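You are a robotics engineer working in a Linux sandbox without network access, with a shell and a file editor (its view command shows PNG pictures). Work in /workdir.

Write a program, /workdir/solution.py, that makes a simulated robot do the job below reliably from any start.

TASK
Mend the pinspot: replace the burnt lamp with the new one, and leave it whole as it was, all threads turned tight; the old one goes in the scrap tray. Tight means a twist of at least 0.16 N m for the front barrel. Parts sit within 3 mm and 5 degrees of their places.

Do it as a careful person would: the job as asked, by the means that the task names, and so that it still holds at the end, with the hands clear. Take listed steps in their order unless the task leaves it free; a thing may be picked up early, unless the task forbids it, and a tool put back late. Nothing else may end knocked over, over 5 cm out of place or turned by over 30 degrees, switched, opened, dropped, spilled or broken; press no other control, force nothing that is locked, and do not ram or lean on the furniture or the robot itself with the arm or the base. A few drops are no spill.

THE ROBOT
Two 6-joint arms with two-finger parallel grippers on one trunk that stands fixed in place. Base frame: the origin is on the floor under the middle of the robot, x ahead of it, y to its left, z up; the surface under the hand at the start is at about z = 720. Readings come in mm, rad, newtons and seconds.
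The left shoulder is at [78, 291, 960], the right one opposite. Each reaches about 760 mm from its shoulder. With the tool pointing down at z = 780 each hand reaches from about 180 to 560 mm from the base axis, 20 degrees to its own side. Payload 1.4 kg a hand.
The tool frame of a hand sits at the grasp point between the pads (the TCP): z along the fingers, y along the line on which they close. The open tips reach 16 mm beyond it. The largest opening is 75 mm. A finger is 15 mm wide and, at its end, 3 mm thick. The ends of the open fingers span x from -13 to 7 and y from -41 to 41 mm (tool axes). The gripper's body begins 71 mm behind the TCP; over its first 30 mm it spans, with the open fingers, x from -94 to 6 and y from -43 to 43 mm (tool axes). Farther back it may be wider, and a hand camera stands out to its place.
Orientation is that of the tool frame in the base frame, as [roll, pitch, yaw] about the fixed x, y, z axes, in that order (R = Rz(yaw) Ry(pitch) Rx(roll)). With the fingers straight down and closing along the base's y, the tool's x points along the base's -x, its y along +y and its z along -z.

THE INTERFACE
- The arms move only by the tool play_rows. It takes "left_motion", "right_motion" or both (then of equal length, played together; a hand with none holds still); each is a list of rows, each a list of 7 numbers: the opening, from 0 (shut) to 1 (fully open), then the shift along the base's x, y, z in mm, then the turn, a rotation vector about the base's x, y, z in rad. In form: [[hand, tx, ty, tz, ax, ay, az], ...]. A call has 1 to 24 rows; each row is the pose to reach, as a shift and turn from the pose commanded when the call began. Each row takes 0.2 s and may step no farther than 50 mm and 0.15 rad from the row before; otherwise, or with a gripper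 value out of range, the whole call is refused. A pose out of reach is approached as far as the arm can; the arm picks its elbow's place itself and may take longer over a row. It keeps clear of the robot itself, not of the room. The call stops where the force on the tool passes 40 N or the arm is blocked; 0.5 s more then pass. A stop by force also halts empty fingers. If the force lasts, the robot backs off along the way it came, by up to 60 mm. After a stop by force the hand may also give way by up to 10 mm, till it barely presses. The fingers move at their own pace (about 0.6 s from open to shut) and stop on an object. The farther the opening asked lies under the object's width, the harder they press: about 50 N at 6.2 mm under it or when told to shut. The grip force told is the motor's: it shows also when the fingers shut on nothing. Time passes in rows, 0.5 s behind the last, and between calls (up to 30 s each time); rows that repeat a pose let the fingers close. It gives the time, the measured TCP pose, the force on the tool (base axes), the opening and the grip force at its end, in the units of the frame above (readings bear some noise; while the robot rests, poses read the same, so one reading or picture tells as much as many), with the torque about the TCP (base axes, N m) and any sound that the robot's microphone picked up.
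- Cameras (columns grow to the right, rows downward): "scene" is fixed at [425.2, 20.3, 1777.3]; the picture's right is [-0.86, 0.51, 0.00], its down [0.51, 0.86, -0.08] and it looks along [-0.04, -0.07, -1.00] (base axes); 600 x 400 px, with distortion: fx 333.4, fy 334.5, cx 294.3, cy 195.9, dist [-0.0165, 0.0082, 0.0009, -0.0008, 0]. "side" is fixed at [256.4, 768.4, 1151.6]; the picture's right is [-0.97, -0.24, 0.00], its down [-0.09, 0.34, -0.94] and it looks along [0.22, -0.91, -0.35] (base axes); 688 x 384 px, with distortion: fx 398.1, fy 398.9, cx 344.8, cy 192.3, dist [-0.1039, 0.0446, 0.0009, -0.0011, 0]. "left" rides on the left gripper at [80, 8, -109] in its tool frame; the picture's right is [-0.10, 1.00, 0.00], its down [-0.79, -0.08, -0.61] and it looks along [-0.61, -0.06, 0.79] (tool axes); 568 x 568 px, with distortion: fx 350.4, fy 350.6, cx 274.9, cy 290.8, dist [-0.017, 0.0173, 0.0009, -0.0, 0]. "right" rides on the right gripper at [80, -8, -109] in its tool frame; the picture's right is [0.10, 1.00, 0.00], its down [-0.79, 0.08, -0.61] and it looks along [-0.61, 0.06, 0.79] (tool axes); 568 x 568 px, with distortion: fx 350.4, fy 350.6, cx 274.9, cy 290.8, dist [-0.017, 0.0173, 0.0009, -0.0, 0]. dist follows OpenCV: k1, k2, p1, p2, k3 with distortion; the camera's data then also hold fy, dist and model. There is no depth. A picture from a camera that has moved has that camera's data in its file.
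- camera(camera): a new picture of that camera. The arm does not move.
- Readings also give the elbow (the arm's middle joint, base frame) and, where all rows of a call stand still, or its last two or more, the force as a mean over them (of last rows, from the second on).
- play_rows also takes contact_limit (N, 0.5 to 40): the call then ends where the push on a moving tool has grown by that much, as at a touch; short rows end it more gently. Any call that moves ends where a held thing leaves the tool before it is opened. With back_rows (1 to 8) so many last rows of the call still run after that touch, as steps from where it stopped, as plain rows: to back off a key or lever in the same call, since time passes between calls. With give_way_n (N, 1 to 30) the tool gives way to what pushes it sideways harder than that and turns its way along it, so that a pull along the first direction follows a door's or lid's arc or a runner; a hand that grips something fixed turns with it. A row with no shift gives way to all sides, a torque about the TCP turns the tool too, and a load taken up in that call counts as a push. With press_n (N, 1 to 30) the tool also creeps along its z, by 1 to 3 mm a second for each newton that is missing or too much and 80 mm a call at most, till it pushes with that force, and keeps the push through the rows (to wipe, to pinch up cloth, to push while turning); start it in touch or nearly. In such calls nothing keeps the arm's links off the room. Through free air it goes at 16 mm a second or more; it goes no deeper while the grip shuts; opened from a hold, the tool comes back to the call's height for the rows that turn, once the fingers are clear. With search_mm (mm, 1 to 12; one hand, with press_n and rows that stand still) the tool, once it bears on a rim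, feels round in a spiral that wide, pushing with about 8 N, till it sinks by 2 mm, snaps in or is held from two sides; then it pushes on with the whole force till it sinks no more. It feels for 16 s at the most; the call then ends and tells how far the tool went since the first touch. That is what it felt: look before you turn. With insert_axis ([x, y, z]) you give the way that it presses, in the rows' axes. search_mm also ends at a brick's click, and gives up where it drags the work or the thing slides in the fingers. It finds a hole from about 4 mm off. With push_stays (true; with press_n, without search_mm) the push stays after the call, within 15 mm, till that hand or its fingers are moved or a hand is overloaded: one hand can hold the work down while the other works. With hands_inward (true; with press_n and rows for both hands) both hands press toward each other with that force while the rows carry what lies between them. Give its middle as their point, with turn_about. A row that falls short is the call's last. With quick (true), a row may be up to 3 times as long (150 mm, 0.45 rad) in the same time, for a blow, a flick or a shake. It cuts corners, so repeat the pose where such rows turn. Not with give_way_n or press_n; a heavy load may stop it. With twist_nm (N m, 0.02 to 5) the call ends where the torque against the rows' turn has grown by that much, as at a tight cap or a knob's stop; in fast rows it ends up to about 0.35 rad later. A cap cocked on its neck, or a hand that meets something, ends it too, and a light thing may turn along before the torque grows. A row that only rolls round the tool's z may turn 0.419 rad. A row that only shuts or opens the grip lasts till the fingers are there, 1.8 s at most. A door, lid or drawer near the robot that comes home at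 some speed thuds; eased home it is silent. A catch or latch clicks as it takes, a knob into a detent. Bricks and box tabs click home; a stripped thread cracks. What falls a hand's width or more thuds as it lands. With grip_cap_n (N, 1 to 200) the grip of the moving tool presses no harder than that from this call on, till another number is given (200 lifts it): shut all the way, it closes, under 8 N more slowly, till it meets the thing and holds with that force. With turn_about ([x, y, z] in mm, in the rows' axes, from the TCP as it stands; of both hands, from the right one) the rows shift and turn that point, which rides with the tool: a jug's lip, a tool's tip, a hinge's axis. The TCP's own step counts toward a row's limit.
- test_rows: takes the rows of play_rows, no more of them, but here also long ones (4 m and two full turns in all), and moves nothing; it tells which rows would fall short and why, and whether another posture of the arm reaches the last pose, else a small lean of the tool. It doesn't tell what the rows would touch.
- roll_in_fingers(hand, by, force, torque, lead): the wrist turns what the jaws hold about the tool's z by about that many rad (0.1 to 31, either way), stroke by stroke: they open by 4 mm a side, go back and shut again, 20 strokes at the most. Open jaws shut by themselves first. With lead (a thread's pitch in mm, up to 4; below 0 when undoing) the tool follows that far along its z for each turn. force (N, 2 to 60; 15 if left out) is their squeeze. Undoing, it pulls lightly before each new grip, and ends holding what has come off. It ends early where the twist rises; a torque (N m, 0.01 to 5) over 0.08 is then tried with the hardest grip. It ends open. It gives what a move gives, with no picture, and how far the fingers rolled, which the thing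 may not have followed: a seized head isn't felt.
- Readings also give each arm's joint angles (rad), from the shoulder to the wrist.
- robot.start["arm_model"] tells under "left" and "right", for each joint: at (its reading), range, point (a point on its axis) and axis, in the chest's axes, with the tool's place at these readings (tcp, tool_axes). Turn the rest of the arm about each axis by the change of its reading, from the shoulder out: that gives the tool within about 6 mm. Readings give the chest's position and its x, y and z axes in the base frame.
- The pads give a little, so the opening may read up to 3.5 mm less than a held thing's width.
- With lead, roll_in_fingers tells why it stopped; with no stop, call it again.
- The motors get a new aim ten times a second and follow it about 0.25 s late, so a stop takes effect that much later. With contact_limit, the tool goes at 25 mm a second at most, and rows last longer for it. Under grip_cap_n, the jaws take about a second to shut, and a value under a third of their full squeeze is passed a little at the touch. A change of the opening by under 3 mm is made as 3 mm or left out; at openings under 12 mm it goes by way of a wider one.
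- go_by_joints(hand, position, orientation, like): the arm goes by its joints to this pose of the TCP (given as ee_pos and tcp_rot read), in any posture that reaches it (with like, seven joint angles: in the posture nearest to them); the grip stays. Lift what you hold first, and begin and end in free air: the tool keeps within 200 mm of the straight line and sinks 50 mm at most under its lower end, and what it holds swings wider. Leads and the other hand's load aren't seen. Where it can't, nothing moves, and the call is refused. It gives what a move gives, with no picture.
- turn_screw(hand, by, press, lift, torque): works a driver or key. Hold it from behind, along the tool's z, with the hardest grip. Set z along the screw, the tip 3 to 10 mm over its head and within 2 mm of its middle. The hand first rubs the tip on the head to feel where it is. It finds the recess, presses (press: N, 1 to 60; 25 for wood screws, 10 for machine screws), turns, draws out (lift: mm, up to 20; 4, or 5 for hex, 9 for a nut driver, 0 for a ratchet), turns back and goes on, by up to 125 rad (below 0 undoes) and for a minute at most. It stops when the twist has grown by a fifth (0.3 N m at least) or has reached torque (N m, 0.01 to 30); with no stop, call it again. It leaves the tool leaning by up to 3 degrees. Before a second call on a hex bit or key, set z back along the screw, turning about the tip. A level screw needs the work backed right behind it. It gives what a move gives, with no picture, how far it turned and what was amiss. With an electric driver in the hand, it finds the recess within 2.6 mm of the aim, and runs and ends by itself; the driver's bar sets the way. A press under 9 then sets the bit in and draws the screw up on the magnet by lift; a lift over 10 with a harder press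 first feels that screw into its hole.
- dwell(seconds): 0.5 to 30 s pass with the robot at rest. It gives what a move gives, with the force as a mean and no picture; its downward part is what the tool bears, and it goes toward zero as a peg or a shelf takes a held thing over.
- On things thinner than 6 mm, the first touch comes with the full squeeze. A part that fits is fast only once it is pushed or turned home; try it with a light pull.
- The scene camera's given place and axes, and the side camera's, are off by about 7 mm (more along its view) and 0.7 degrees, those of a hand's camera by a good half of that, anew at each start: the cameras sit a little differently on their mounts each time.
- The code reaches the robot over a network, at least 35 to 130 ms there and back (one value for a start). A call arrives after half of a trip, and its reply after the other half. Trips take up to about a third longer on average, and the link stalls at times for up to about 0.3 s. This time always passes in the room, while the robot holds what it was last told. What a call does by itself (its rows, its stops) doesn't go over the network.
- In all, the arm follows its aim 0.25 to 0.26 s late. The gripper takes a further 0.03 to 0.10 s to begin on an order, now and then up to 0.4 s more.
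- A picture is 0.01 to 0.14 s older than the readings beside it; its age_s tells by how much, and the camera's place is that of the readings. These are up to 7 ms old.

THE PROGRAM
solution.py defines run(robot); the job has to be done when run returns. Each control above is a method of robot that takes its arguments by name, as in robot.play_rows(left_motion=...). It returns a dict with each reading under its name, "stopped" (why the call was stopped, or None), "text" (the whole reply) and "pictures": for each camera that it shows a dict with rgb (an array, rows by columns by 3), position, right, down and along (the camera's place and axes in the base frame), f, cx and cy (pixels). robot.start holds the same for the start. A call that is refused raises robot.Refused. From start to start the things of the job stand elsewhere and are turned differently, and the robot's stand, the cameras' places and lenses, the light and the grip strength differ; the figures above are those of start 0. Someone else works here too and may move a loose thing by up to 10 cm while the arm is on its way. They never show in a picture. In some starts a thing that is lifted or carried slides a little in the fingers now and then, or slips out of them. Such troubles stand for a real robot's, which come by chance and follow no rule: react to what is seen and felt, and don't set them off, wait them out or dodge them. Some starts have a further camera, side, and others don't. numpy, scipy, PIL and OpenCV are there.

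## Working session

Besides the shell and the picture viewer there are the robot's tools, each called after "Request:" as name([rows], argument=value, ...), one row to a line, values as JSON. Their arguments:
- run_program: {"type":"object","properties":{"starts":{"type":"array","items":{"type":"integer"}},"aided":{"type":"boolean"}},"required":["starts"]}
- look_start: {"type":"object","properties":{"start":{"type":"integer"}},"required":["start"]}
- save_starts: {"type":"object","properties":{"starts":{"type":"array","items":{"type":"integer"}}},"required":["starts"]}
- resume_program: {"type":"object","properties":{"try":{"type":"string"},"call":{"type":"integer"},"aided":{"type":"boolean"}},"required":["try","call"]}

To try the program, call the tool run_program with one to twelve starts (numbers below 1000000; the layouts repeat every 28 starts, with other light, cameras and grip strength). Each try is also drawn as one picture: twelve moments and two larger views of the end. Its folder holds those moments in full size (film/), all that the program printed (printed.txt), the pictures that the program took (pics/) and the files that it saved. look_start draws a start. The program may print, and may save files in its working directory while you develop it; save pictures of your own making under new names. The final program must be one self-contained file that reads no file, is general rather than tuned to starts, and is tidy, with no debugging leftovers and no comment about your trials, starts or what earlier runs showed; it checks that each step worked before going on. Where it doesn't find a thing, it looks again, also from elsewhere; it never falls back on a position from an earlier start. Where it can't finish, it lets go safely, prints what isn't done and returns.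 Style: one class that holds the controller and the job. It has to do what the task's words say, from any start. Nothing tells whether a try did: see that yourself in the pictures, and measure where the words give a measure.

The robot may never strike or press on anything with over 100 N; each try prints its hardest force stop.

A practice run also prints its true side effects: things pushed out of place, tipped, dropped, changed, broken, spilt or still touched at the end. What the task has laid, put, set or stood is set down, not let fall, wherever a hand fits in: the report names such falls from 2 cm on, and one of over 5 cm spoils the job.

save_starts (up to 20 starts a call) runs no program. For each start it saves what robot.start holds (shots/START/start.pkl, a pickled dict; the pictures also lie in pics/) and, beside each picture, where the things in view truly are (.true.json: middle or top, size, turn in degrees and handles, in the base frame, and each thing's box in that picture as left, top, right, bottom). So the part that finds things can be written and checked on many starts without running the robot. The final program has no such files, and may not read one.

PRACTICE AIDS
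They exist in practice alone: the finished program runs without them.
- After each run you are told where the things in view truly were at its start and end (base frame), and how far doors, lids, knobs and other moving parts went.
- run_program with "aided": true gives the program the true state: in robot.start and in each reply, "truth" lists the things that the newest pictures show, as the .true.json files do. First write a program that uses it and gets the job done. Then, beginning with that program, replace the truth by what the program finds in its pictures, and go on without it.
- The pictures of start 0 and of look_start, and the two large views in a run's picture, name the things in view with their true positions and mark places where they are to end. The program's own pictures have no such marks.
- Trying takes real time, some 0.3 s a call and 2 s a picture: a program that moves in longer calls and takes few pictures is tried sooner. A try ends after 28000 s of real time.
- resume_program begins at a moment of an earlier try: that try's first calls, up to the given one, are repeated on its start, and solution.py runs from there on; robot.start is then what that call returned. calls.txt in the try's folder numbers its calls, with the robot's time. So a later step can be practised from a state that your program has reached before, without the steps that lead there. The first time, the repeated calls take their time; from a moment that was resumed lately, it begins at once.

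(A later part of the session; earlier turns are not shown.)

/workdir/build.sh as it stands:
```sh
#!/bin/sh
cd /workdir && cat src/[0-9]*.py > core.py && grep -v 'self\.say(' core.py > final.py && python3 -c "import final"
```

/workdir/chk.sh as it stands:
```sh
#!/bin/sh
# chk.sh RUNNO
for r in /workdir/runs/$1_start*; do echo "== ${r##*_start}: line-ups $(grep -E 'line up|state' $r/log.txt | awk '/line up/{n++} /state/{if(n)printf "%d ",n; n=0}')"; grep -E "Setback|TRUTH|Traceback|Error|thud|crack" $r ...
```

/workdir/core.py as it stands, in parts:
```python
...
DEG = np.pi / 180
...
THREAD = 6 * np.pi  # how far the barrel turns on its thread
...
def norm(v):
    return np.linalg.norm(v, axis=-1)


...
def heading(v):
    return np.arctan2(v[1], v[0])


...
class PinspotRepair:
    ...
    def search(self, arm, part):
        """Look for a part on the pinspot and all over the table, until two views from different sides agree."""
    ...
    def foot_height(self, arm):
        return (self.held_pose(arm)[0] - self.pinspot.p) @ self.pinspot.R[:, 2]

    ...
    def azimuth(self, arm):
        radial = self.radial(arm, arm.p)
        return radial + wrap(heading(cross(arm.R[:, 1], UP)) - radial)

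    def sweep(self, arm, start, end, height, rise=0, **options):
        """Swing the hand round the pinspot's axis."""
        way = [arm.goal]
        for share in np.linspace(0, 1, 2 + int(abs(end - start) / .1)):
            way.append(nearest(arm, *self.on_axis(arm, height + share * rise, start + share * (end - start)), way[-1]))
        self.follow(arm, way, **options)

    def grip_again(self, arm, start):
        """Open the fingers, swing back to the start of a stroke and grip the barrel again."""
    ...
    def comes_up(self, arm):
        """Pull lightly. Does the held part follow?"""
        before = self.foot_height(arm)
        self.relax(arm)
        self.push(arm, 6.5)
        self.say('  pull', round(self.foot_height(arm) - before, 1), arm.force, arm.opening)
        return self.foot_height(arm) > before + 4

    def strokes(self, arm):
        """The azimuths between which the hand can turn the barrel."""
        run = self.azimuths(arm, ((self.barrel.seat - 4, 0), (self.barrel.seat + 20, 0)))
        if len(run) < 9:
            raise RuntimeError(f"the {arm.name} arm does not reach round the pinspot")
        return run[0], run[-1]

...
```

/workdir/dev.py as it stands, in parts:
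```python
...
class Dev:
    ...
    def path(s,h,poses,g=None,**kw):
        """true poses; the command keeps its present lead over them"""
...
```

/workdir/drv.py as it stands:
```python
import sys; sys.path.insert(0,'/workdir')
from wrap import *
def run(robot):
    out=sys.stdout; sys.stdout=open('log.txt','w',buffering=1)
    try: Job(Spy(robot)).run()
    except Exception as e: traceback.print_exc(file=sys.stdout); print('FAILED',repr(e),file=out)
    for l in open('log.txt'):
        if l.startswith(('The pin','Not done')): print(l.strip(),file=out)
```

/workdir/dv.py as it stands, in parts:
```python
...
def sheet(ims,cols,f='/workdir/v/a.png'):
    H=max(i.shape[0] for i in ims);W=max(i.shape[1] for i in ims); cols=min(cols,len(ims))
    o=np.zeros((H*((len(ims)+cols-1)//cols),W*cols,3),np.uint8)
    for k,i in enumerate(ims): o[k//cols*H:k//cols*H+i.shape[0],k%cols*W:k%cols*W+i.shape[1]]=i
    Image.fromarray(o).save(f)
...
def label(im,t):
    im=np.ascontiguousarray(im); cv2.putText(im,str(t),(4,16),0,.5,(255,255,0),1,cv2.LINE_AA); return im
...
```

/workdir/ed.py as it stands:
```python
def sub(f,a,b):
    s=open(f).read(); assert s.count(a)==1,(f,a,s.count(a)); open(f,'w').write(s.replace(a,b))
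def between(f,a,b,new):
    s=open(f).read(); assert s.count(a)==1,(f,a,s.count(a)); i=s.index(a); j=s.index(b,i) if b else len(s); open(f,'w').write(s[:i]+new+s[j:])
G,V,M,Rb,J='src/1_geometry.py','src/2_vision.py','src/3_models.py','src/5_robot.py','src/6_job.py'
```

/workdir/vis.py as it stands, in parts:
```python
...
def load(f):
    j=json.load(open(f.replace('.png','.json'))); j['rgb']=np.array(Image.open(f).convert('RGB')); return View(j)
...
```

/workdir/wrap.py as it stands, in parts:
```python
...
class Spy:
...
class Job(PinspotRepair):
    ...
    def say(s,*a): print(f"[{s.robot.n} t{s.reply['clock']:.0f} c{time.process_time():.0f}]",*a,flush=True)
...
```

View /workdir/runs/082_start171/film.png

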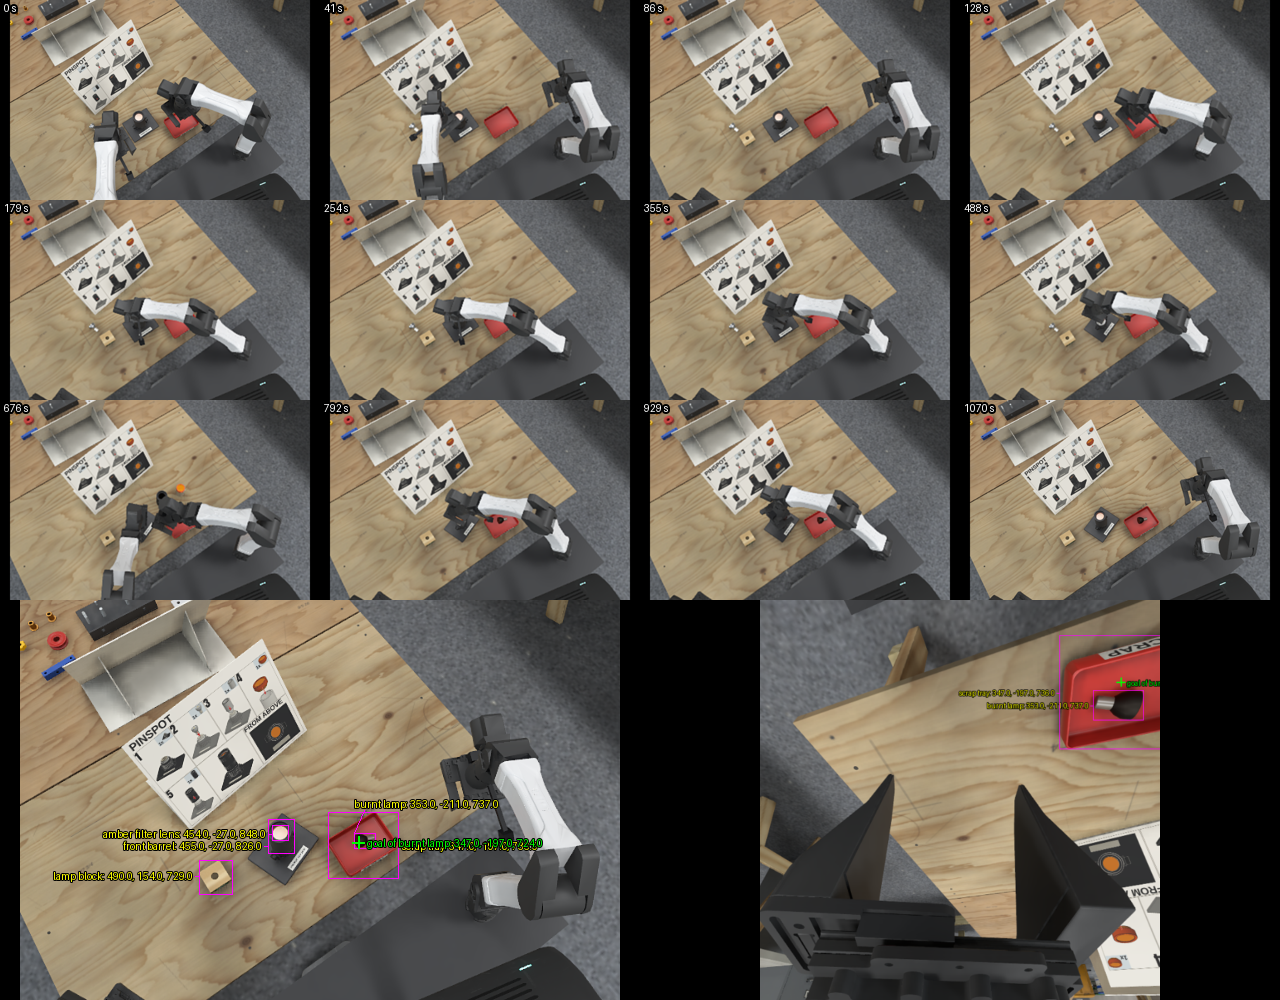

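```bash
cd /workdir; ls runs/082_start171/film; ls runs/082_start171/pics | grep png | tr '\n' ' '; echo; sed -n 150,235p runs/082_start171/calls.txt | awk '{printf "%s:%s%s ",$1,$2,($4=="camera"?"C":"")}'; echo; sed -n 1,40p dv.py
```

```text
00_0s.png
01_41s.png
02_86s.png
03_128s.png
04_179s.png
05_254s.png
06_355s.png
07_488s.png
08_676s.png
09_792s.png
10_929s.png
11_1070s.png
000_left.png 000_right.png 000_scene.png 000_side.png 004_left.png 006_left.png 009_left.png 011_left.png 014_left.png 016_left.png 019_left.png 021_left.png 024_left.png 026_left.png 029_left.png 031_left.png 034_left.png 036_left.png 039_left.png 041_left.png 044_left.png 047_left.png 050_left.png 054_right.png 057_right.png 059_right.png 062_right.png 064_right.png 067_right.png 069_right.png 072_right.png 074_right.png 077_right.png 079_right.png 082_right.png 084_right.png 087_right.png 089_right.png 092_right.png 102_right.png 114_right.png 123_right.png 134_right.png 144_right.png 155_right.png 166_right.png 179_right.png 191_right.png 202_right.png 204_right.png 216_right.png 229_right.png 234_right.png 236_right.png 246_right.png 256_right.png 258_right.png 265_right.png 267_right.png 269_right.png 277_right.png 280_right.png 286_right.png 288_right.png 314_right.png 319_right.png 321_right.png 327_right.png 329_right.png 334_left.png 342_left.png 349_left.png 351_left.png 359_right.png 360_left.png 362_right.png 364_left.png 365_right.png 377_left.png 378_right.png 385_right.png 398_right.png 407_right.png 409_right.png 429_right.png 437_right.png 439_right.png 463_right.png 471_right.png 481_right.png 489_right.png 497_right.png 507_right.png 515_right.png 525_right.png 534_right.png 542_right.png 
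150:311.4 151:312.6 152:315.4 153:317.6 154:318.6 155:321.9 156:325.5 157:325.6C 158:327.5 159:330.7 160:334.3 161:335.3 162:338.1 163:341.2 164:345.1 165:346.2 166:349.3 167:349.4C 168:352.5 169:352.6C 170:355.1 171:357.9 172:359.4 173:360.6 174:362.4 175:363.7 176:366.7 177:369.1 178:370.1 179:373.7 180:373.8C 181:375.4 182:377.0 183:380.2 184:383.8 185:385.2 186:388.0 187:390.0 188:391.0 189:394.3 190:397.9 191:397.9C 192:399.1 193:400.1 194:403.1 195:407.5 196:407.6C 197:411.5 198:411.6C 199:413.9 200:416.7 201:418.3 202:419.4 203:422.4 204:424.8 205:425.8 206:429.4 207:429.5C 208:430.9 209:432.6 210:435.9 211:439.5 212:440.5 213:443.3 214:446.4 215:450.4 216:450.5C 217:456.0 218:456.1C 219:459.0 220:462.0 221:463.2 222:464.2 223:467.0 224:467.1C 225:470.6 226:470.7C 227:474.9 228:475.0C 229:477.3 230:478.5 231:481.4 232:483.6 233:484.9 234:488.2 235:488.3C 
"""dev helpers"""
import pickle,json,glob
from core import *
from PIL import Image
np.set_printoptions(precision=2,suppress=True,linewidth=170)
def canvas(v,s=2,gamma=.7): return cv2.resize(((np.clip(v.rgb,0,255)/255.)**gamma*255).astype(np.uint8),None,fx=s,fy=s,interpolation=cv2.INTER_CUBIC)
def dots(im,us,col=(0,255,0),s=2):
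    for u in us:
        if abs(u).max()<5000: cv2.circle(im,(int(round((u[0]+.5)*s-.5)),int(round((u[1]+.5)*s-.5))),1,col,-1)
def overlay(v,items,s=2,size=None,pad=15,rot=True):
    """items: (model,p,R)"""
    im=canvas(v,s); U=[]
    for m,p,R in items:
        P,u,n,k=image_edges(v,m,p,R)
        if not len(u): continue
        d,ok=find_edges(v,u,n,k,2); ok&=abs(d)<1
        dots(im,u[ok],(0,255,0),s); dots(im,u[~ok],(255,0,0),s); U.append(u)
    if U and size:
        U=np.vstack(U); c=(U.min(0)+U.max(0))/2; w=max((U.max(0)-U.min(0)).max()/2+pad,30)
        M=np.array([[size/(2*w*s),0,size/2-c[0]*size/(2*w)],[0,size/(2*w*s),size/2-c[1]*size/(2*w)]])
        im=cv2.warpAffine(im,M,(size,size),flags=cv2.INTER_AREA)
    elif size: im=cv2.resize(im,(size,size),interpolation=cv2.INTER_AREA)
    return im[::-1,::-1] if rot else im
def sheet(ims,cols,f='/workdir/v/a.png'):
    H=max(i.shape[0] for i in ims);W=max(i.shape[1] for i in ims); cols=min(cols,len(ims))
    o=np.zeros((H*((len(ims)+cols-1)//cols),W*cols,3),np.uint8)
    for k,i in enumerate(ims): o[k//cols*H:k//cols*H+i.shape[0],k%cols*W:k%cols*W+i.shape[1]]=i
    Image.fromarray(o).save(f)
def loadpic(f):
    j=json.load(open(f.replace('.png','.json'))); j['rgb']=np.array(Image.open(f).convert('RGB')); return j

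def loadview(f):
    d=pickle.load(open(f,'rb')); v=make_view(d['pic']); v.rgb=d['pic']['rgb']; v.place,v.axes,v.q,v.opening=d['place'],d['axes'],d['q'],d['opening']
    p,R=d['tool']; v.blind=shadow(v,[p+h@R.T for h in fingers(v.opening)+[PALM]],4); v.d=d; v.tool=(p,R); v.name=f.split('/')[-1][:3]
    return v
def views(run): return [loadview(f) for f in sorted(glob.glob(f'/workdir/runs/{run}/views/*.pkl'))]
def label(im,t):
    im=np.ascontiguousarray(im); cv2.putText(im,str(t),(4,16),0,.5,(255,255,0),1,cv2.LINE_AA); return im
PAL=np.array([[0,0,0],[170,130,70],[50,50,90],[255,255,255],[255,200,0],[255,0,0]],np.uint8)
def crop(im,u,w,size,s=1):
```

```bash
cd /workdir; cat > t88.py <<'E'
from dv import *
import sys
ims=[]
for a in sys.argv[2:]:
    run,ns=a.split(':')
    for n in ns.split(','):
        f=glob.glob(f'runs/{run}/pics/{int(n):03d}_*.png')[0]
        im=np.array(Image.open(f).convert('RGB')); im=((im/255.)**.7*255).astype(np.uint8)
        ims.append(label(cv2.resize(im,(int(sys.argv[1]),)*2,interpolation=cv2.INTER_AREA)[::-1,::-1],run[9:]+':'+n))
sheet(ims,1200//int(sys.argv[1]))
E
python3 t88.py 300 082_start171:92,102,144,166,179,191,202,204,216,229,234,236,246,256,258,265
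```

```text
(no output)
```

View /workdir/v/a.png

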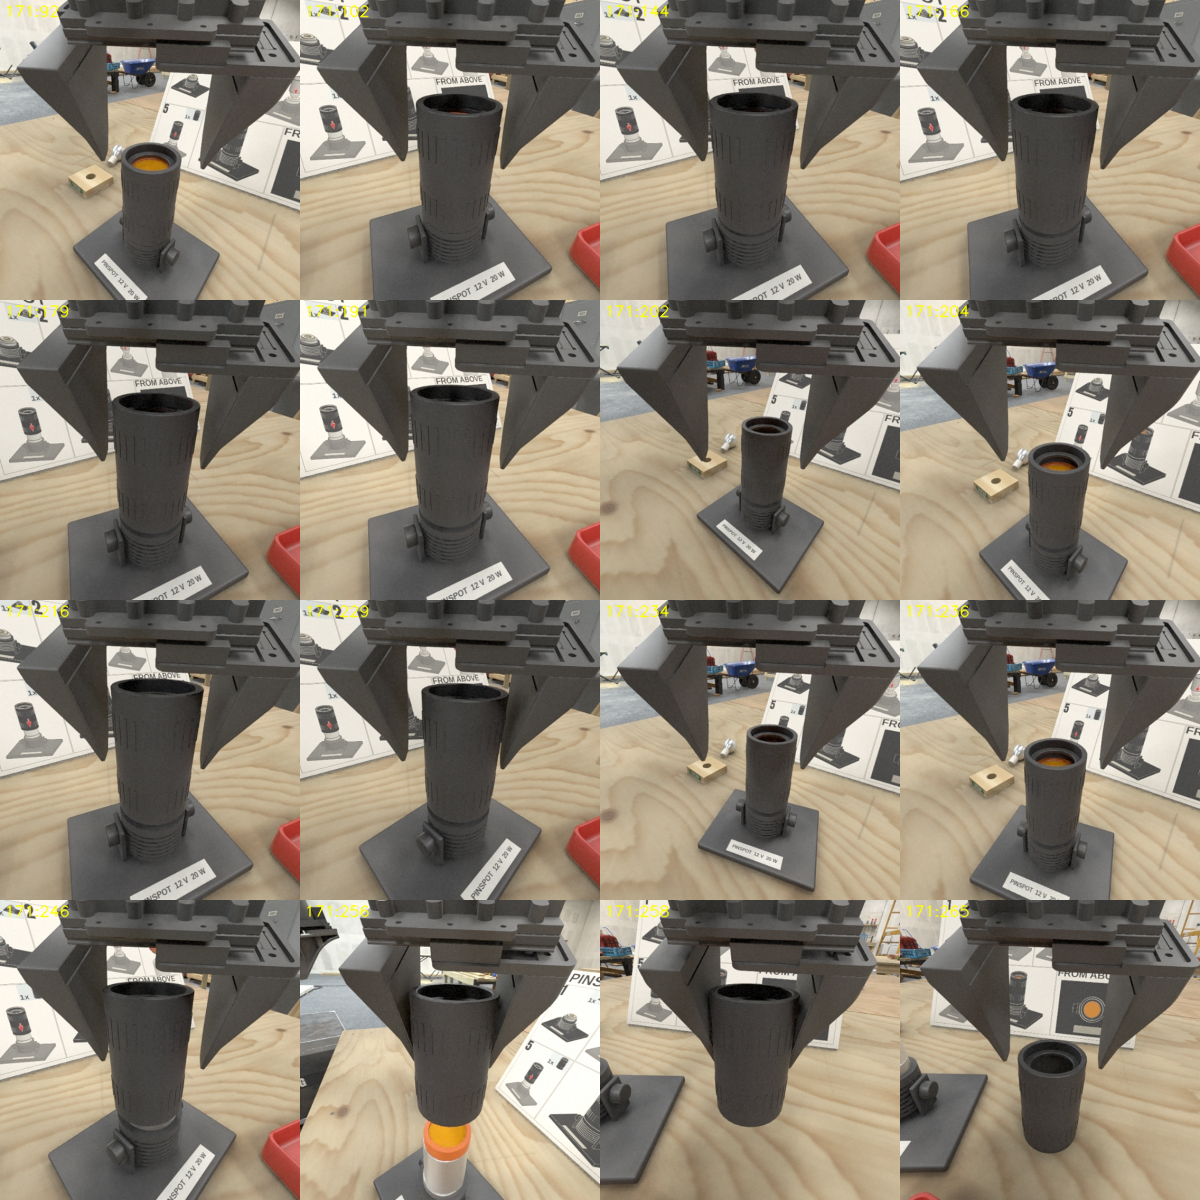

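```bash
cd /workdir; cp drv.py solution.py; ls runs/082_start173/pics | grep png | tr '\n' ' ' | cut -c400-1100
```

```text
 071_right.png 073_right.png 076_right.png 078_right.png 081_right.png 083_right.png 086_right.png 088_right.png 101_right.png 110_right.png 117_right.png 124_right.png 132_right.png 140_right.png 147_right.png 155_right.png 165_right.png 175_right.png 184_right.png 195_right.png 206_right.png 208_right.png 220_right.png 222_right.png 229_right.png 231_right.png 233_right.png 242_right.png 245_right.png 251_right.png 254_right.png 282_right.png 286_right.png 289_right.png 295_right.png 297_right.png 300_left.png 311_right.png 312_left.png 313_right.png 315_left.png 316_right.png 327_left.png 328_right.png 340_left.png 341_right.png 347_left.png 364_right.png 373_right.png 375_right.png 396_ri
```

Request:
run_program(starts=[171,173,169], aided=true)

```text
start 171: the program ran to its end; ended at 1182 s after 575 calls; force stops 0; side effects: none; picture: runs/083_start171/film.png
truly, at the start (base frame, mm): amber filter lens middle [455.0, -20.0, 848.0], turned -90.0 degrees; new lamp middle [574.0, 183.0, 733.0], turned -162.0 degrees; front barrel middle [455.0, -20.0, 826.0], turned -90.0 degrees; scrap tray top [347.0, -197.0, 724.0], turned -93.0 degrees; scrap tray middle [347.0, -197.0, 736.0], turned -93.0 degrees; lamp block middle [490.0, 154.0, 729.0], turned -90.0 degrees; pinspot body middle [455.0, -20.0, 758.0], turned -90.0 degrees
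truly, at the end (base frame, mm): lens tube middle [454.0, -20.0, 817.0], turned 23.0 degrees; amber filter lens middle [454.0, -20.0, 848.0], turned -99.0 degrees; new lamp middle [455.0, -20.0, 804.0], turned 168.0 degrees; front barrel middle [455.0, -20.0, 826.0], turned -71.0 degrees; burnt lamp middle [347.0, -210.0, 738.0], turned -32.0 degrees; scrap tray top [347.0, -197.0, 724.0], turned -93.0 degrees; scrap tray middle [347.0, -197.0, 736.0], turned -93.0 degrees; lamp block middle [490.0, 154.0, 729.0], turned -90.0 degrees
The pinspot is mended.

start 173: the program ran to its end; ended at 940 s after 455 calls; force stops 0; side effects: none; picture: runs/083_start173/film.png
truly, at the start (base frame, mm): amber filter lens middle [505.0, 30.0, 848.0], turned -90.0 degrees; new lamp middle [447.0, 225.0, 733.0], turned 120.0 degrees; front barrel middle [505.0, 30.0, 826.0], turned -90.0 degrees; scrap tray top [445.0, -190.0, 724.0], turned -113.0 degrees; scrap tray middle [445.0, -190.0, 736.0], turned -113.0 degrees; pinspot body middle [505.0, 30.0, 758.0], turned -90.0 degrees; lamp block middle [516.0, 350.0, 729.0], turned -121.0 degrees
truly, at the end (base frame, mm): lens tube middle [504.0, 29.0, 817.0], turned -98.0 degrees; amber filter lens middle [503.0, 28.0, 848.0], turned -100.0 degrees; new lamp middle [504.0, 28.0, 804.0], turned 149.0 degrees; front barrel middle [504.0, 28.0, 826.0], turned -97.0 degrees; burnt lamp middle [451.0, -199.0, 738.0], turned -34.0 degrees; scrap tray top [445.0, -190.0, 724.0], turned -113.0 degrees; lamp block middle [516.0, 350.0, 729.0], turned -121.0 degrees; scrap tray middle [445.0, -190.0, 736.0], turned -113.0 degrees
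The pinspot is mended.

start 169: the program ran to its end; ended at 946 s after 469 calls; force stops 0; side effects: none; picture: runs/083_start169/film.png
truly, at the start (base frame, mm): amber filter lens middle [455.0, -20.0, 848.0], turned -90.0 degrees; new lamp middle [438.0, 264.0, 733.0], turned 97.0 degrees; front barrel middle [455.0, -20.0, 826.0], turned -90.0 degrees; scrap tray top [390.0, -321.0, 724.0], turned -61.0 degrees; lamp block middle [398.0, 225.0, 729.0], turned -118.0 degrees; scrap tray middle [390.0, -321.0, 736.0], turned -61.0 degrees; pinspot body middle [455.0, -20.0, 758.0], turned -90.0 degrees; pinspot leaflet middle [679.0, -52.0, 853.0], turned -94.0 degrees
truly, at the end (base frame, mm): amber filter lens middle [454.0, -20.0, 848.0], turned -95.0 degrees; new lamp middle [455.0, -20.0, 804.0], turned 134.0 degrees; front barrel middle [455.0, -20.0, 826.0], turned -65.0 degrees; burnt lamp middle [387.0, -324.0, 738.0], turned -90.0 degrees; scrap tray top [390.0, -321.0, 724.0], turned -61.0 degrees; scrap tray middle [390.0, -321.0, 736.0], turned -61.0 degrees; lamp block middle [396.0, 224.0, 729.0], turned -119.0 degrees
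The pinspot is mended.
```

```bash
cd /workdir; cp cand_082.py solution.py; ./chk.sh 083; grep -h "pull\|restroke\|lifted" runs/083_start171/log.txt | head -22 | cut -c1-150; python3 t88.py 300 082_start173:88,101,155,165,175,184,195,206,208,220,222,229; sed -n 150,215p runs/082_start173/calls.txt | awk '{printf "%s:%s%s ",$1,$2,($4=="camera"?"C":"")}'
```

```text
== 169: line-ups 3 2 2 
== 171: line-ups 3 2 2 2 
      1 Setback: the lens tube slipped out from under the lens.
== 173: line-ups 3 2 2 
[82 t164 c29]   restroke (array([-1. , -2.1,  1.1]), 0.8, 113)
[91 t183 c29]   restroke (array([ 0. ,  0.1, -0.3]), 0.78, 104)
[100 t202 c30]   restroke (array([-0. ,  0.3, -0. ]), 0.75, 104)
[109 t222 c30]   restroke (array([-0.1, -0.2,  0. ]), 0.71, 102)
[118 t241 c30]   restroke (array([-0.2, -0.1, -0.1]), 0.72, 100)
[126 t258 c30]   restroke (array([ 0.3,  0. , -0.1]), 0.75, 103)
[132 t272 c31]   pull 1.2 [ 5.4  2.7 -4. ] 54.0
[137 t283 c31]   restroke (array([-0.1, -0.1,  0.3]), 0.69, 100)
[142 t296 c31]   pull 1.1 [ 0.5  0.3 -7.5] 54.8
[147 t306 c31]   restroke (array([ 1. , -1.3, -0.5]), 0.69, 100)
[153 t320 c31]   pull 1.2 [-0.8 -0.4 -4.6] 55.5
[158 t330 c32]   restroke (array([-0.9,  1.5,  0.3]), 0.71, 91)
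[164 t344 c32]   pull 8.6 [-1.8 -0.4 -1.5] 54.0
[167 t351 c32]   lifted 34.3
[185 t387 c35]   lifted 25.0
[223 t473 c38]   lifted 67.4
[479 t984 c68]   restroke (array([-1.2,  0. ,  0.2]), 0.77, 107)
[488 t1004 c69]   restroke (array([-0.2, -0. ,  0.1]), 0.74, 105)
[496 t1022 c69]   restroke (array([-0.1, -0.1,  0.1]), 0.75, 100)
[505 t1042 c69]   restroke (array([-0.1,  0.5, -0.1]), 0.75, 105)
[513 t1061 c69]   restroke (array([ 0.2, -0.6,  0.2]), 0.71, 96)
[522 t1080 c70]   restroke (array([ 0.3,  0.2, -0.1]), 0.76, 105)
150:301.1 151:302.0 152:306.7 153:306.8C 154:308.3 155:309.8 156:314.2 157:315.4 158:318.6 159:321.1 160:322.1 161:326.5 162:326.6C 163:327.8 164:329.4 165:333.8 166:334.8 167:337.9 168:340.6 169:343.3 170:344.3 171:347.4 172:347.4C 173:350.6 174:350.7C 175:353.2 176:354.6 177:355.8 178:358.5 179:359.7 180:361.3 181:362.4 182:365.8 183:367.4 184:371.4 185:371.4C 186:376.8 187:376.8C 188:379.7 189:382.7 190:383.9 191:384.8 192:387.6 193:387.6C 194:391.8 195:391.8C 196:395.4 197:395.5C 198:397.8 199:398.9 200:400.1 201:402.9 202:404.8 203:406.2 204:409.6 205:409.7C 206:414.7 207:419.2 208:419.3C 209:422.2 210:425.3 211:426.3 212:427.3 213:430.0 214:430.1C 215:435.3 
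```

View /workdir/v/a.png

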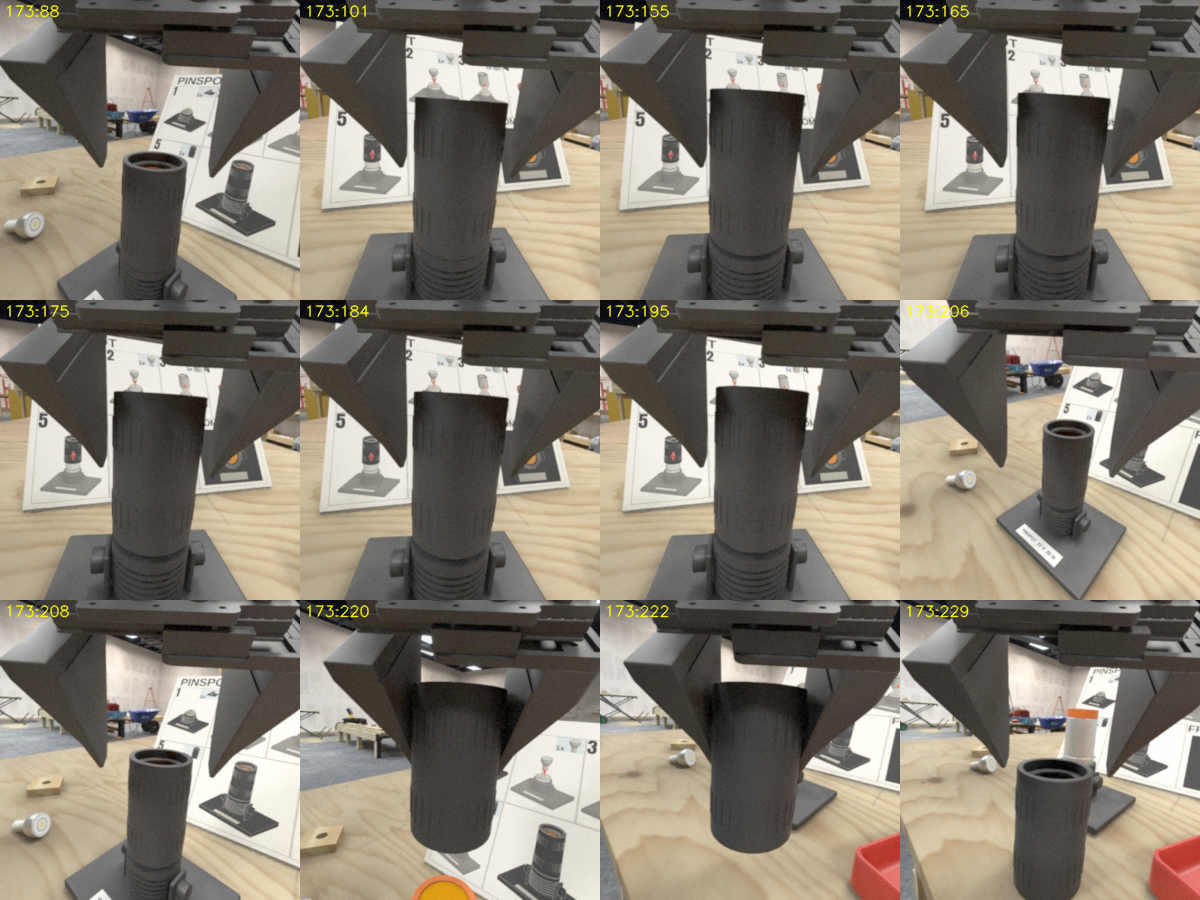

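```bash
cd /workdir; python3 - <<'E'
import glob,re,pickle,numpy as np,sys
sys.path.insert(0,'.')
from core import *
rows=[]
for r in sorted(glob.glob('runs/0[5-8]*_start*')):
    st=sorted(glob.glob(r+'/state_*.pkl'),key=lambda f:int(f.split('_')[-1][:-4]))
    if len(st)<8 or int(r[5:8])<56: continue
    ys=[]
    for f in st:
        try: d=pickle.load(open(f,'rb'))[1]
        except Exception as e: continue
        if d['pinspot']: ys.append((f.split('_')[-1][:-4],heading(d['pinspot'].R[:,0])/DEG,d['pinspot'].p[:2]))
    if len(ys)<5: continue
    y=np.array([a[1] for a in ys]); y-=y[2]; P=np.array([a[2] for a in ys]); dP=norm(P-P[2])
    rows.append((abs(y[2:]).max(),r[5:],y[-1],dP[2:].max(),ys[2+int(np.argmax(abs(np.diff(y[1:]))))][0]))
rows.sort(reverse=True); print(len(rows))
for x in rows[:12]: print([round(v,1) if not isinstance(v,str) else v for v in x])
print(np.percentile([x[0] for x in rows],[50,75,90]).round(1))
E
ls runs/082_start173/pics | grep png | tr '\n' ' ' | cut -c1080-1500;  grep -l "left the tool" runs/*/log.txt runs/*/printed.txt 2>/dev/null | tr '\n' ' '
```

```text
111
[np.float64(34.5), '068_start80', np.float64(34.4), np.float64(42.0), '198']
[np.float64(16.6), '060_start65', np.float64(15.8), np.float64(16.1), '202']
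[np.float64(12.4), '056_start43', np.float64(-11.6), np.float64(32.9), '276']
[np.float64(1.4), '083_start173', np.float64(-1.4), np.float64(2.3), '268']
[np.float64(1.0), '068_start79', np.float64(-0.8), np.float64(2.9), '271']
[np.float64(0.9), '081_start153', np.float64(-0.1), np.float64(2.0), '273']
[np.float64(0.9), '072_start93', np.float64(0.2), np.float64(1.8), '262']
[np.float64(0.8), '075_start3127', np.float64(-0.1), np.float64(2.3), '282']
[np.float64(0.8), '062_start78', np.float64(-0.2), np.float64(2.1), '310']
[np.float64(0.7), '060_start58', np.float64(0.1), np.float64(3.3), '275']
[np.float64(0.7), '076_start134', np.float64(0.0), np.float64(1.6), '261']
[np.float64(0.7), '076_start125', np.float64(-0.1), np.float64(2.3), '269']
[0.4 0.6 0.7]
 375_right.png 396_right.png 406_right.png 408_right.png 434_right.png 439_right.png 442_right.png 452_right.png 459_right.png 466_right.png 473_right.png 480_right.png 488_right.png 494_right.png 500_right.png 507_right.png 514_right.png 521_right.png 
runs/036_start13/log.txt runs/047_start38/log.txt runs/051_start8/log.txt runs/055_start1/log.txt runs/060_start57/log.txt runs/060_start63/log.txt runs/068_start80/log.txt runs/071_start80/log.txt runs/077_start131/log.txt runs/079_start133/log.txt runs/080_start149/log.txt runs/029_start0/printed.txt runs/065_start78/printed.txt runs/082_start171/printed.txt runs/082_start173/printed.txt 
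```

```bash
cd /workdir; for r in 068_start80 060_start65; do echo == $r; grep -v "lower\|line up" runs/$r/log.txt | sed -n '/pull/,$p' | head -34 | cut -c1-170; cat runs/$r/printed.txt | head -5; done; for r in 071_start80 060_start57 060_start63 079_start133; do echo == $r;  grep -B5 -A9 "left the tool" runs/$r/log.txt | cut -c1-130 | head -16; done
```

```text
== 068_start80
[129 t251 c19]   pull 1.3 [ 0.  -0.2 -6. ] 55.6
[134 t261 c19]   restroke (array([-0.2,  0.2, -0.3]), 0.7, 99)
[139 t274 c19]   pull 1.7 [-2.5 -2.5 -6.2] 53.8
[144 t284 c19]   restroke (array([ 0.3, -0.3,  0.1]), 0.7, 101)
[150 t298 c19]   pull 1.4 [ 3.   1.  -4.6] 55.1
[155 t309 c20]   restroke (array([-0.3, -0.2,  0.1]), 0.69, 98)
[161 t323 c20]   pull 12.4 [-1.5 -2.  -2.8] 55.6
[163 t328 c20] 
Setback: the right arm was stopped in row 8 (right hand): the held thing left the tool; the commanded pose is now the measured one.
[166 t333 c20]   pull 30.0 [ 2.   1.3 -0.3] 0.0
[169 t337 c20] 
Setback: the front barrel slipped out of the fingers.
[172 t341 c20]   fell back? 0.74 92 6.8 0.94
[172 t341 c20] state ['burnt lamp', 'tube with the lens', 'front barrel'] held [None, None] scrapped False tight False
[177 t351 c21]   at grip [-0.3 -0.9 -0.8]
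[182 t358 c21]   restroke (array([-1.3, -0.5,  0.6]), 0.68, 98)
      186 TRUTH amber filter lens [400.0, 78.0, 848.0] -> [385.0, 50.0, 850.0] tilt 2
      186 TRUTH pinspot body [399.0, 78.0, 758.0] -> [383.0, 47.0, 760.0] tilt 2
[191 t379 c21]   restroke None
[193 t386 c21] 
Setback: the fingers did not close on the front barrel.
[198 t398 c22]   fell back? 0.7 78 6.7 0.95
[198 t398 c22] state ['burnt lamp', 'tube with the lens', 'front barrel'] held [None, None] scrapped False tight False
[208 t414 c22]   at grip [-0.3 -0.3  0.1]
[213 t421 c23]   restroke (array([-0. , -1. ,  0.6]), 0.68, 98)
[222 t440 c23]   restroke (array([-0.4,  0.1,  0. ]), 0.71, 97)
[231 t459 c23]   restroke (array([-0.1, -0.1, -0. ]), 0.73, 105)
[239 t477 c23]   restroke (array([ 0. ,  0.1, -0.1]), 0.7, 100)
[247 t494 c24]   restroke (array([ 0. , -0.1,  0.3]), 0.73, 99)
[255 t512 c24]   restroke (array([-0. , -0.3, -0.4]), 0.75, 103)
[260 t524 c24]   pull 8.6 [ 1.   0.1 -3.1] 53.8
[263 t530 c25]   grasp 0.77 [24.6 -0.  51.4] [-22.2   0.2 -52.8] 
[263 t530 c25]   lifted 36.1
[263 t530 c25] state ['burnt lamp', 'tube with the lens'] held [None, 'front barrel'] scrapped False tight False
Not done: taking the burnt lamp out, scrapping it, plugging the new lamp in, putting tube and lens back, screwing the front barrel on tight.
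== 060_start65
[130 t247 c12]   pull 0.8 [ 1.8  0.9 -4.8] 55.5
[135 t256 c12]   restroke (array([-0. , -0.1,  0.3]), 0.71, 100)
[141 t270 c12]   pull 0.7 [ 2.3  2.4 -4.3] 54.5
[146 t280 c12]   restroke (array([ 0.2, -0.2, -0.2]), 0.69, 99)
[151 t292 c12]   pull 0.7 [ 0.   0.  -5.7] 53.9
[156 t302 c12]   restroke (array([-0.3,  0.2,  0.2]), 0.69, 96)
[162 t315 c12]   pull 5.8 [ 0.   0.1 -2.6] 55.5
[167 t324 c13]   restroke (array([-0.1,  0.1,  0.1]), 0.68, 97)
      171 TRUTH amber filter lens [355.0, 30.0, 848.0] -> [346.0, 18.0, 848.0] tilt 0
      171 TRUTH pinspot body [355.0, 30.0, 758.0] -> [346.0, 17.0, 758.0] tilt 0
[173 t339 c13]   pull 9.4 [ 1.9  0.2 -2.1] 50.7
[176 t344 c13]   grasp 0.58 [38.3 -0.8 43.1] [-23.1   0.1 -52.4] SLID
[176 t344 c13]   lifted 33.7
[176 t344 c13] state ['burnt lamp', 'tube with the lens'] held [None, 'front barrel'] scrapped False tight False
[179 t353 c14]   grasp 0.79 [37.5 -1.1 42.4] [-19.2   1.3 -54. ] 
[181 t358 c14]   at spot [ 3.7  2.6 -1.7]
[185 t363 c14]   loose front barrel (array([ 399.4, -138.2,  764.7]), array([-0.,  0.,  1.]), 0.63, np.float64(1.34))
[185 t363 c14] state ['burnt lamp', 'tube with the lens'] held [None, None] scrapped False tight False
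[187 t367 c15] 
Setback: the pinspot is not where it was.
[198 t388 c16]   at grip [ 0.9  0.3 -2.4]
[202 t394 c16]   grasp 0.92 [ 9.2  0.  24.3] [-23.9   0.4 -52.1] 
[202 t394 c16]   lifted 25.0
[202 t394 c16] state ['burnt lamp'] held [None, 'tube with the lens'] scrapped False tight False
[205 t404 c17]   grasp 0.73 [ 9.3 -0.  23.8] [-23.6   0.5 -52.2] 
[207 t410 c17]   at spot [ 2.3 -0.5 -1.4]
[211 t415 c18]   loose tube with the lens (array([ 459.4, -393.3,  751.9]), array([0., 0., 1.]), 0.78, np.float64(1.69))
[211 t415 c18] state ['burnt lamp'] held [None, None] scrapped False tight False
[217 t428 c18]   at grip [0.3 0.7 0.4]
[228 t458 c21]   hold [-32, 34, 13] -80 45 [-1.7  4.4 -3.1] [0.6 0.  7. ]
[229 t460 c21]   unplug 4.0 0.5 [-1.  -1.1 -3. ] 33.4
[230 t463 c21]   unplug 6.5 0.8 [-1.6 -1.5 -5.9] 33.4
[231 t465 c21]   unplug 9.0 1.3 [-2.  -1.9 -8.8] 33.4
     232 heard pop
The pinspot is mended.
== 071_start80
[177 t351 c1]   at grip [ 0.6 -0.8  0.1]
[180 t357 c1]   pull 9.3 [ 0.9  0.2 -0.9] 55.1
[182 t361 c1] 
Setback: the right arm was stopped in row 8 (right hand): the held thing left the tool; the commanded pose is now the measured one
[185 t366 c1]   pull 32.2 [-0.6 -0.8 -0.7] 0.0
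[188 t370 c2] 
Setback: the front barrel slipped out of the fingers.
[191 t374 c2]   fell back? 0.65 81 0.3 0.96
[191 t374 c2] state ['burnt lamp', 'tube with the lens', 'front barrel'] held [None, None] scrapped False tight False
[197 t385 c2]   at grip [ 0.8  0.4 -1.6]
[200 t391 c2]   pull 6.8 [-1.2 -0.7 -2.9] 54.9
[203 t397 c3]   grasp 0.94 [17.3  0.3 42.1] [-22.4  -0.2 -52.8] SLID
[203 t397 c3]   lifted 56.5
== 060_start57
[323 t649 c27] state ['new lamp', 'tube with the lens'] held [None, None] scrapped True tight False
[325 t653 c27]   loose front barrel (array([ 479. , -179.9,  765.9]), array([-0.,  0.,  1.]), 0.85, np.float64(1.55))
[328 t660 c27]   at grip [-0.7  0.2  0.8]
[330 t664 c27] state ['new lamp', 'tube with the lens'] held [None, 'front barrel'] scrapped True tight False
[331 t668 c28] 
Setback: the right arm was stopped in row 7 (right hand): the held thing left the tool; the commanded pose is now the measured one
[334 t672 c28]   fell back? 0.34 42 2.3 0.09
[336 t675 c29]   loose front barrel (array([ 524. , -121. ,  746.4]), array([ 1. ,  0.2, -0. ]), 0.88, np.float64(1.51))
[338 t679 c29]   loose front barrel (array([ 521.9, -120.1,  747. ]), array([ 1. ,  0.2, -0. ]), 0.78, np.float64(1.46))
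[338 t679 c29] state ['new lamp', 'tube with the lens'] held [None, None] scrapped True tight False
[340 t684 c30]   loose front barrel (array([ 522.6, -118.1,  748.4]), array([1. , 0.2, 0. ]), 0.78, np.float64(1.38))
[343 t690 c30]   at grip [-0.3  0.8  0.3]
[345 t694 c30] state ['new lamp', 'tube with the lens'] held [None, 'front barrel'] scrapped True tight False
[348 t703 c30]   grasp 0.77 [ 58.5   0.1 -21.7] [-52.9   0.1  21.9] SLID
[350 t709 c31]   at spot [ 1.5  1.6 -1.9]
== 060_start63
[225 t467 c18]   scrapped (array([ 401.7, -165.2,  718.3]), np.float64(1.06)) True
[225 t467 c18] state [] held [None, None] scrapped True tight False
[228 t476 c19]   loose new lamp (array([508. , 196.1, 731.1]), array([-0.2,  0.9,  0.3]), 0.78, np.float64(1.53))
[232 t484 c19]   at grip [ 0.7 -0.3 -1.6]
[234 t489 c19] 
Setback: the left arm was stopped in row 9 (left hand): the held thing left the tool; the commanded pose is now the measured one.
[238 t498 c20]   fell back? 0.14 11 4.6 0.43
[240 t502 c21]   loose new lamp (array([502.9, 187.1, 730.6]), array([-0.4,  0.9,  0.3]), 0.7, np.float64(1.32))
[242 t507 c22]   loose new lamp (array([502.6, 187.1, 730. ]), array([-0.5,  0.9,  0.3]), 0.77, np.float64(1.53))
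[242 t507 c22] state [] held [None, None] scrapped True tight False
[244 t511 c22]   loose new lamp (array([501.1, 184. , 731.1]), array([-0.4,  0.9,  0.3]), 0.77, np.float64(1.58))
[249 t520 c22]   at grip [-0.  -1.  -1.6]
[251 t524 c22] state [] held ['new lamp', None] scrapped True tight False
[253 t528 c23]   grasp 0.76 [-42.7   0.3  12.7] [ 55.2  -0.7 -15.2] 
[255 t534 c23]   at spot [-0.1  0.6 -2.8]
== 079_start133
[162 t335 c26]   restroke (array([-0.2,  0. , -0.1]), 0.69, 72)
[167 t347 c26]   pull 1.4 [ 1.7  1.7 -4.6] 55.4
[171 t355 c26]   restroke (array([-0.1,  0.3,  0.1]), 0.64, 68)
[175 t365 c26]   pull 13.1 [ 0.6  0.3 -2.8] 55.6
[177 t372 c27] 
Setback: the right arm was stopped in row 9 (right hand): the held thing left the tool; the commanded pose is now the measured one
[180 t376 c27]   fell back? 0.8 100 6.6 0.93
[180 t376 c27] state ['burnt lamp', 'tube with the lens', 'front barrel'] held [None, None] scrapped False tight False
[187 t388 c27]   at grip [ 0.8  1.1 -0.9]
[190 t394 c27]   pull 1.7 [-2.5 -1.8 -2.9] 54.5
[194 t401 c27]   restroke (array([-0.8,  2.6,  1.4]), 0.58, 52)
[199 t413 c28]   pull 14.8 [ 1.4  0.5 -1.2] 55.1
[202 t420 c28]   grasp 0.89 [23.8  0.3 35.8] [-29.3  -0.4 -49.3] SLID
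[202 t420 c28]   lifted 51.0
[202 t420 c28] state ['burnt lamp', 'tube with the lens'] held [None, 'front barrel'] scrapped False tight False
```

```bash
cd /workdir; cat runs/0[78]*_start*/log.txt | grep "  stroke" | awk '{print ($NF=="None"?"free":"stopped")}' | sort | uniq -c; grep -H "  stroke" runs/0[78]*_start*/log.txt | grep -v None | cut -c1-200 | head; python3 - <<'E'
import glob,re,pickle,numpy as np
# pulls that failed / worked, by rise
a=[];b=[]
for f in glob.glob('/workdir/runs/0[78]*_start*/log.txt'):
    L=[l for l in open(f) if ' pull ' in l or 'lifted' in l]
    for l in L:
        if 'lifted' in l: break
        m=re.search(r'pull (\S+) \[(.*)\] (\S+)',l); r=float(m[1]); fz=float(m[2].split()[2])
        (a if r>4 else b).append((r,fz))
a,b=np.array(a),np.array(b)
print(len(a),np.percentile(a[:,0],[0,5,25,50]).round(1)); print(len(b),np.percentile(b[:,0],[50,90,99,100]).round(1),np.percentile(b[:,1],[0,50,90,99,100]).round(1))
E
```

```text
    607 free
      5 stopped
runs/072_start89/log.txt:[449 t914 c37]   stroke [2.4 1.5 1. ] [31. -3. -6.] 54.1 stopped in row 12 (right hand): the torque grew by the amount asked; the commanded pose is now the measured one
runs/072_start92/log.txt:[397 t825 c40]   stroke [ 1.   1.8 -0.8] [-16.   6.  -1.] 55.2 stopped in row 21 (right hand): the torque grew by the amount asked; the commanded pose is now the measured one
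runs/075_start1125/log.txt:[450 t940 c42]   stroke [1.3 2.4 0.8] [25. -4.  0.] 53.9 stopped in row 13 (right hand): the torque grew by the amount asked; the commanded pose is now the measured one
runs/075_start9133/log.txt:[360 t726 c38]   stroke [3.1 2.1 1.8] [ 27. -11.  -3.] 53.9 stopped in row 17 (right hand): the torque grew by the amount asked; the commanded pose is now the measured one
runs/083_start173/log.txt:[359 t741 c55]   stroke [10.1 10.   0.6] [-19.  29.   6.] 55.0 stopped in row 18 (right hand): the torque grew by the amount asked; the commanded pose is now the measured one
75 [ 6.7  7.6  9.2 10.4]
232 [1.2 1.8 2.2 2.3] [-7.8 -5.4 -4.1 -2.5 -1.4]
```

```bash
cd /workdir; cat > e7.py <<'E'
from ed import *
between(J,'''        """Turn the barrel back, and from''','''    def tighten''','''        """Turn the barrel back, and from the last turn of its thread on try after each stroke whether it is free.
        Off its thread it may jam and take the pinspot along, so the last strokes are slow and end where they bind."""
        start, end = self.strokes(arm)
        while self.wound > 2 * np.pi or not self.comes_up(arm):
            if self.wound < -THREAD:
                self.wound = 0.0
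                raise RuntimeError("the front barrel does not come off")
            self.grip_again(arm, start)
            self.wound -= end - start
            care = dict(pace=6, twist_nm=.2) if self.wound < 45 * DEG else {}
            self.sweep(arm, start, end, self.foot_height(arm) + 2, 2, **care)
            self.say('  unstroke', round(self.wound / DEG), arm.force, arm.torque * 100, arm.opening, self.reply['stopped'])
        self.wound = 0.0

''')
E
python3 e7.py; ./build.sh; cat > solution.py <<'E'
import sys; sys.path.insert(0,'/workdir')
from wrap import *
class J(Job):
    def unscrew(s,arm):
        super().unscrew(arm); start,end=s.strokes(arm)
        for k in range(14):
            care=dict(pace=6,twist_nm=.2) if k<8 else {}
            try:
                s.grip_again(arm,start); b=s.robot.truth.get('pinspot body'); f=s.robot.truth['front barrel']
                s.sweep(arm,start,end,s.foot_height(arm)+2,2,**care)
                s.say('LOOSE',k,'before: body',b['centre'],b['yaw'],'barrel',f['centre'][2],f['tilt'],'|',round((s.azimuth(arm)-start)/DEG),arm.force,arm.torque*100,arm.opening,(s.reply['stopped'] or '')[:14])
                s.comes_up(arm)
            except RuntimeError as e: s.say('ERR',e); break
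        raise SystemExit
def run(robot):
    out=sys.stdout; sys.stdout=open('log.txt','w',buffering=1)
    try: J(Spy(robot)).run()
    except SystemExit: pass
E
```

```text
(no output)
```

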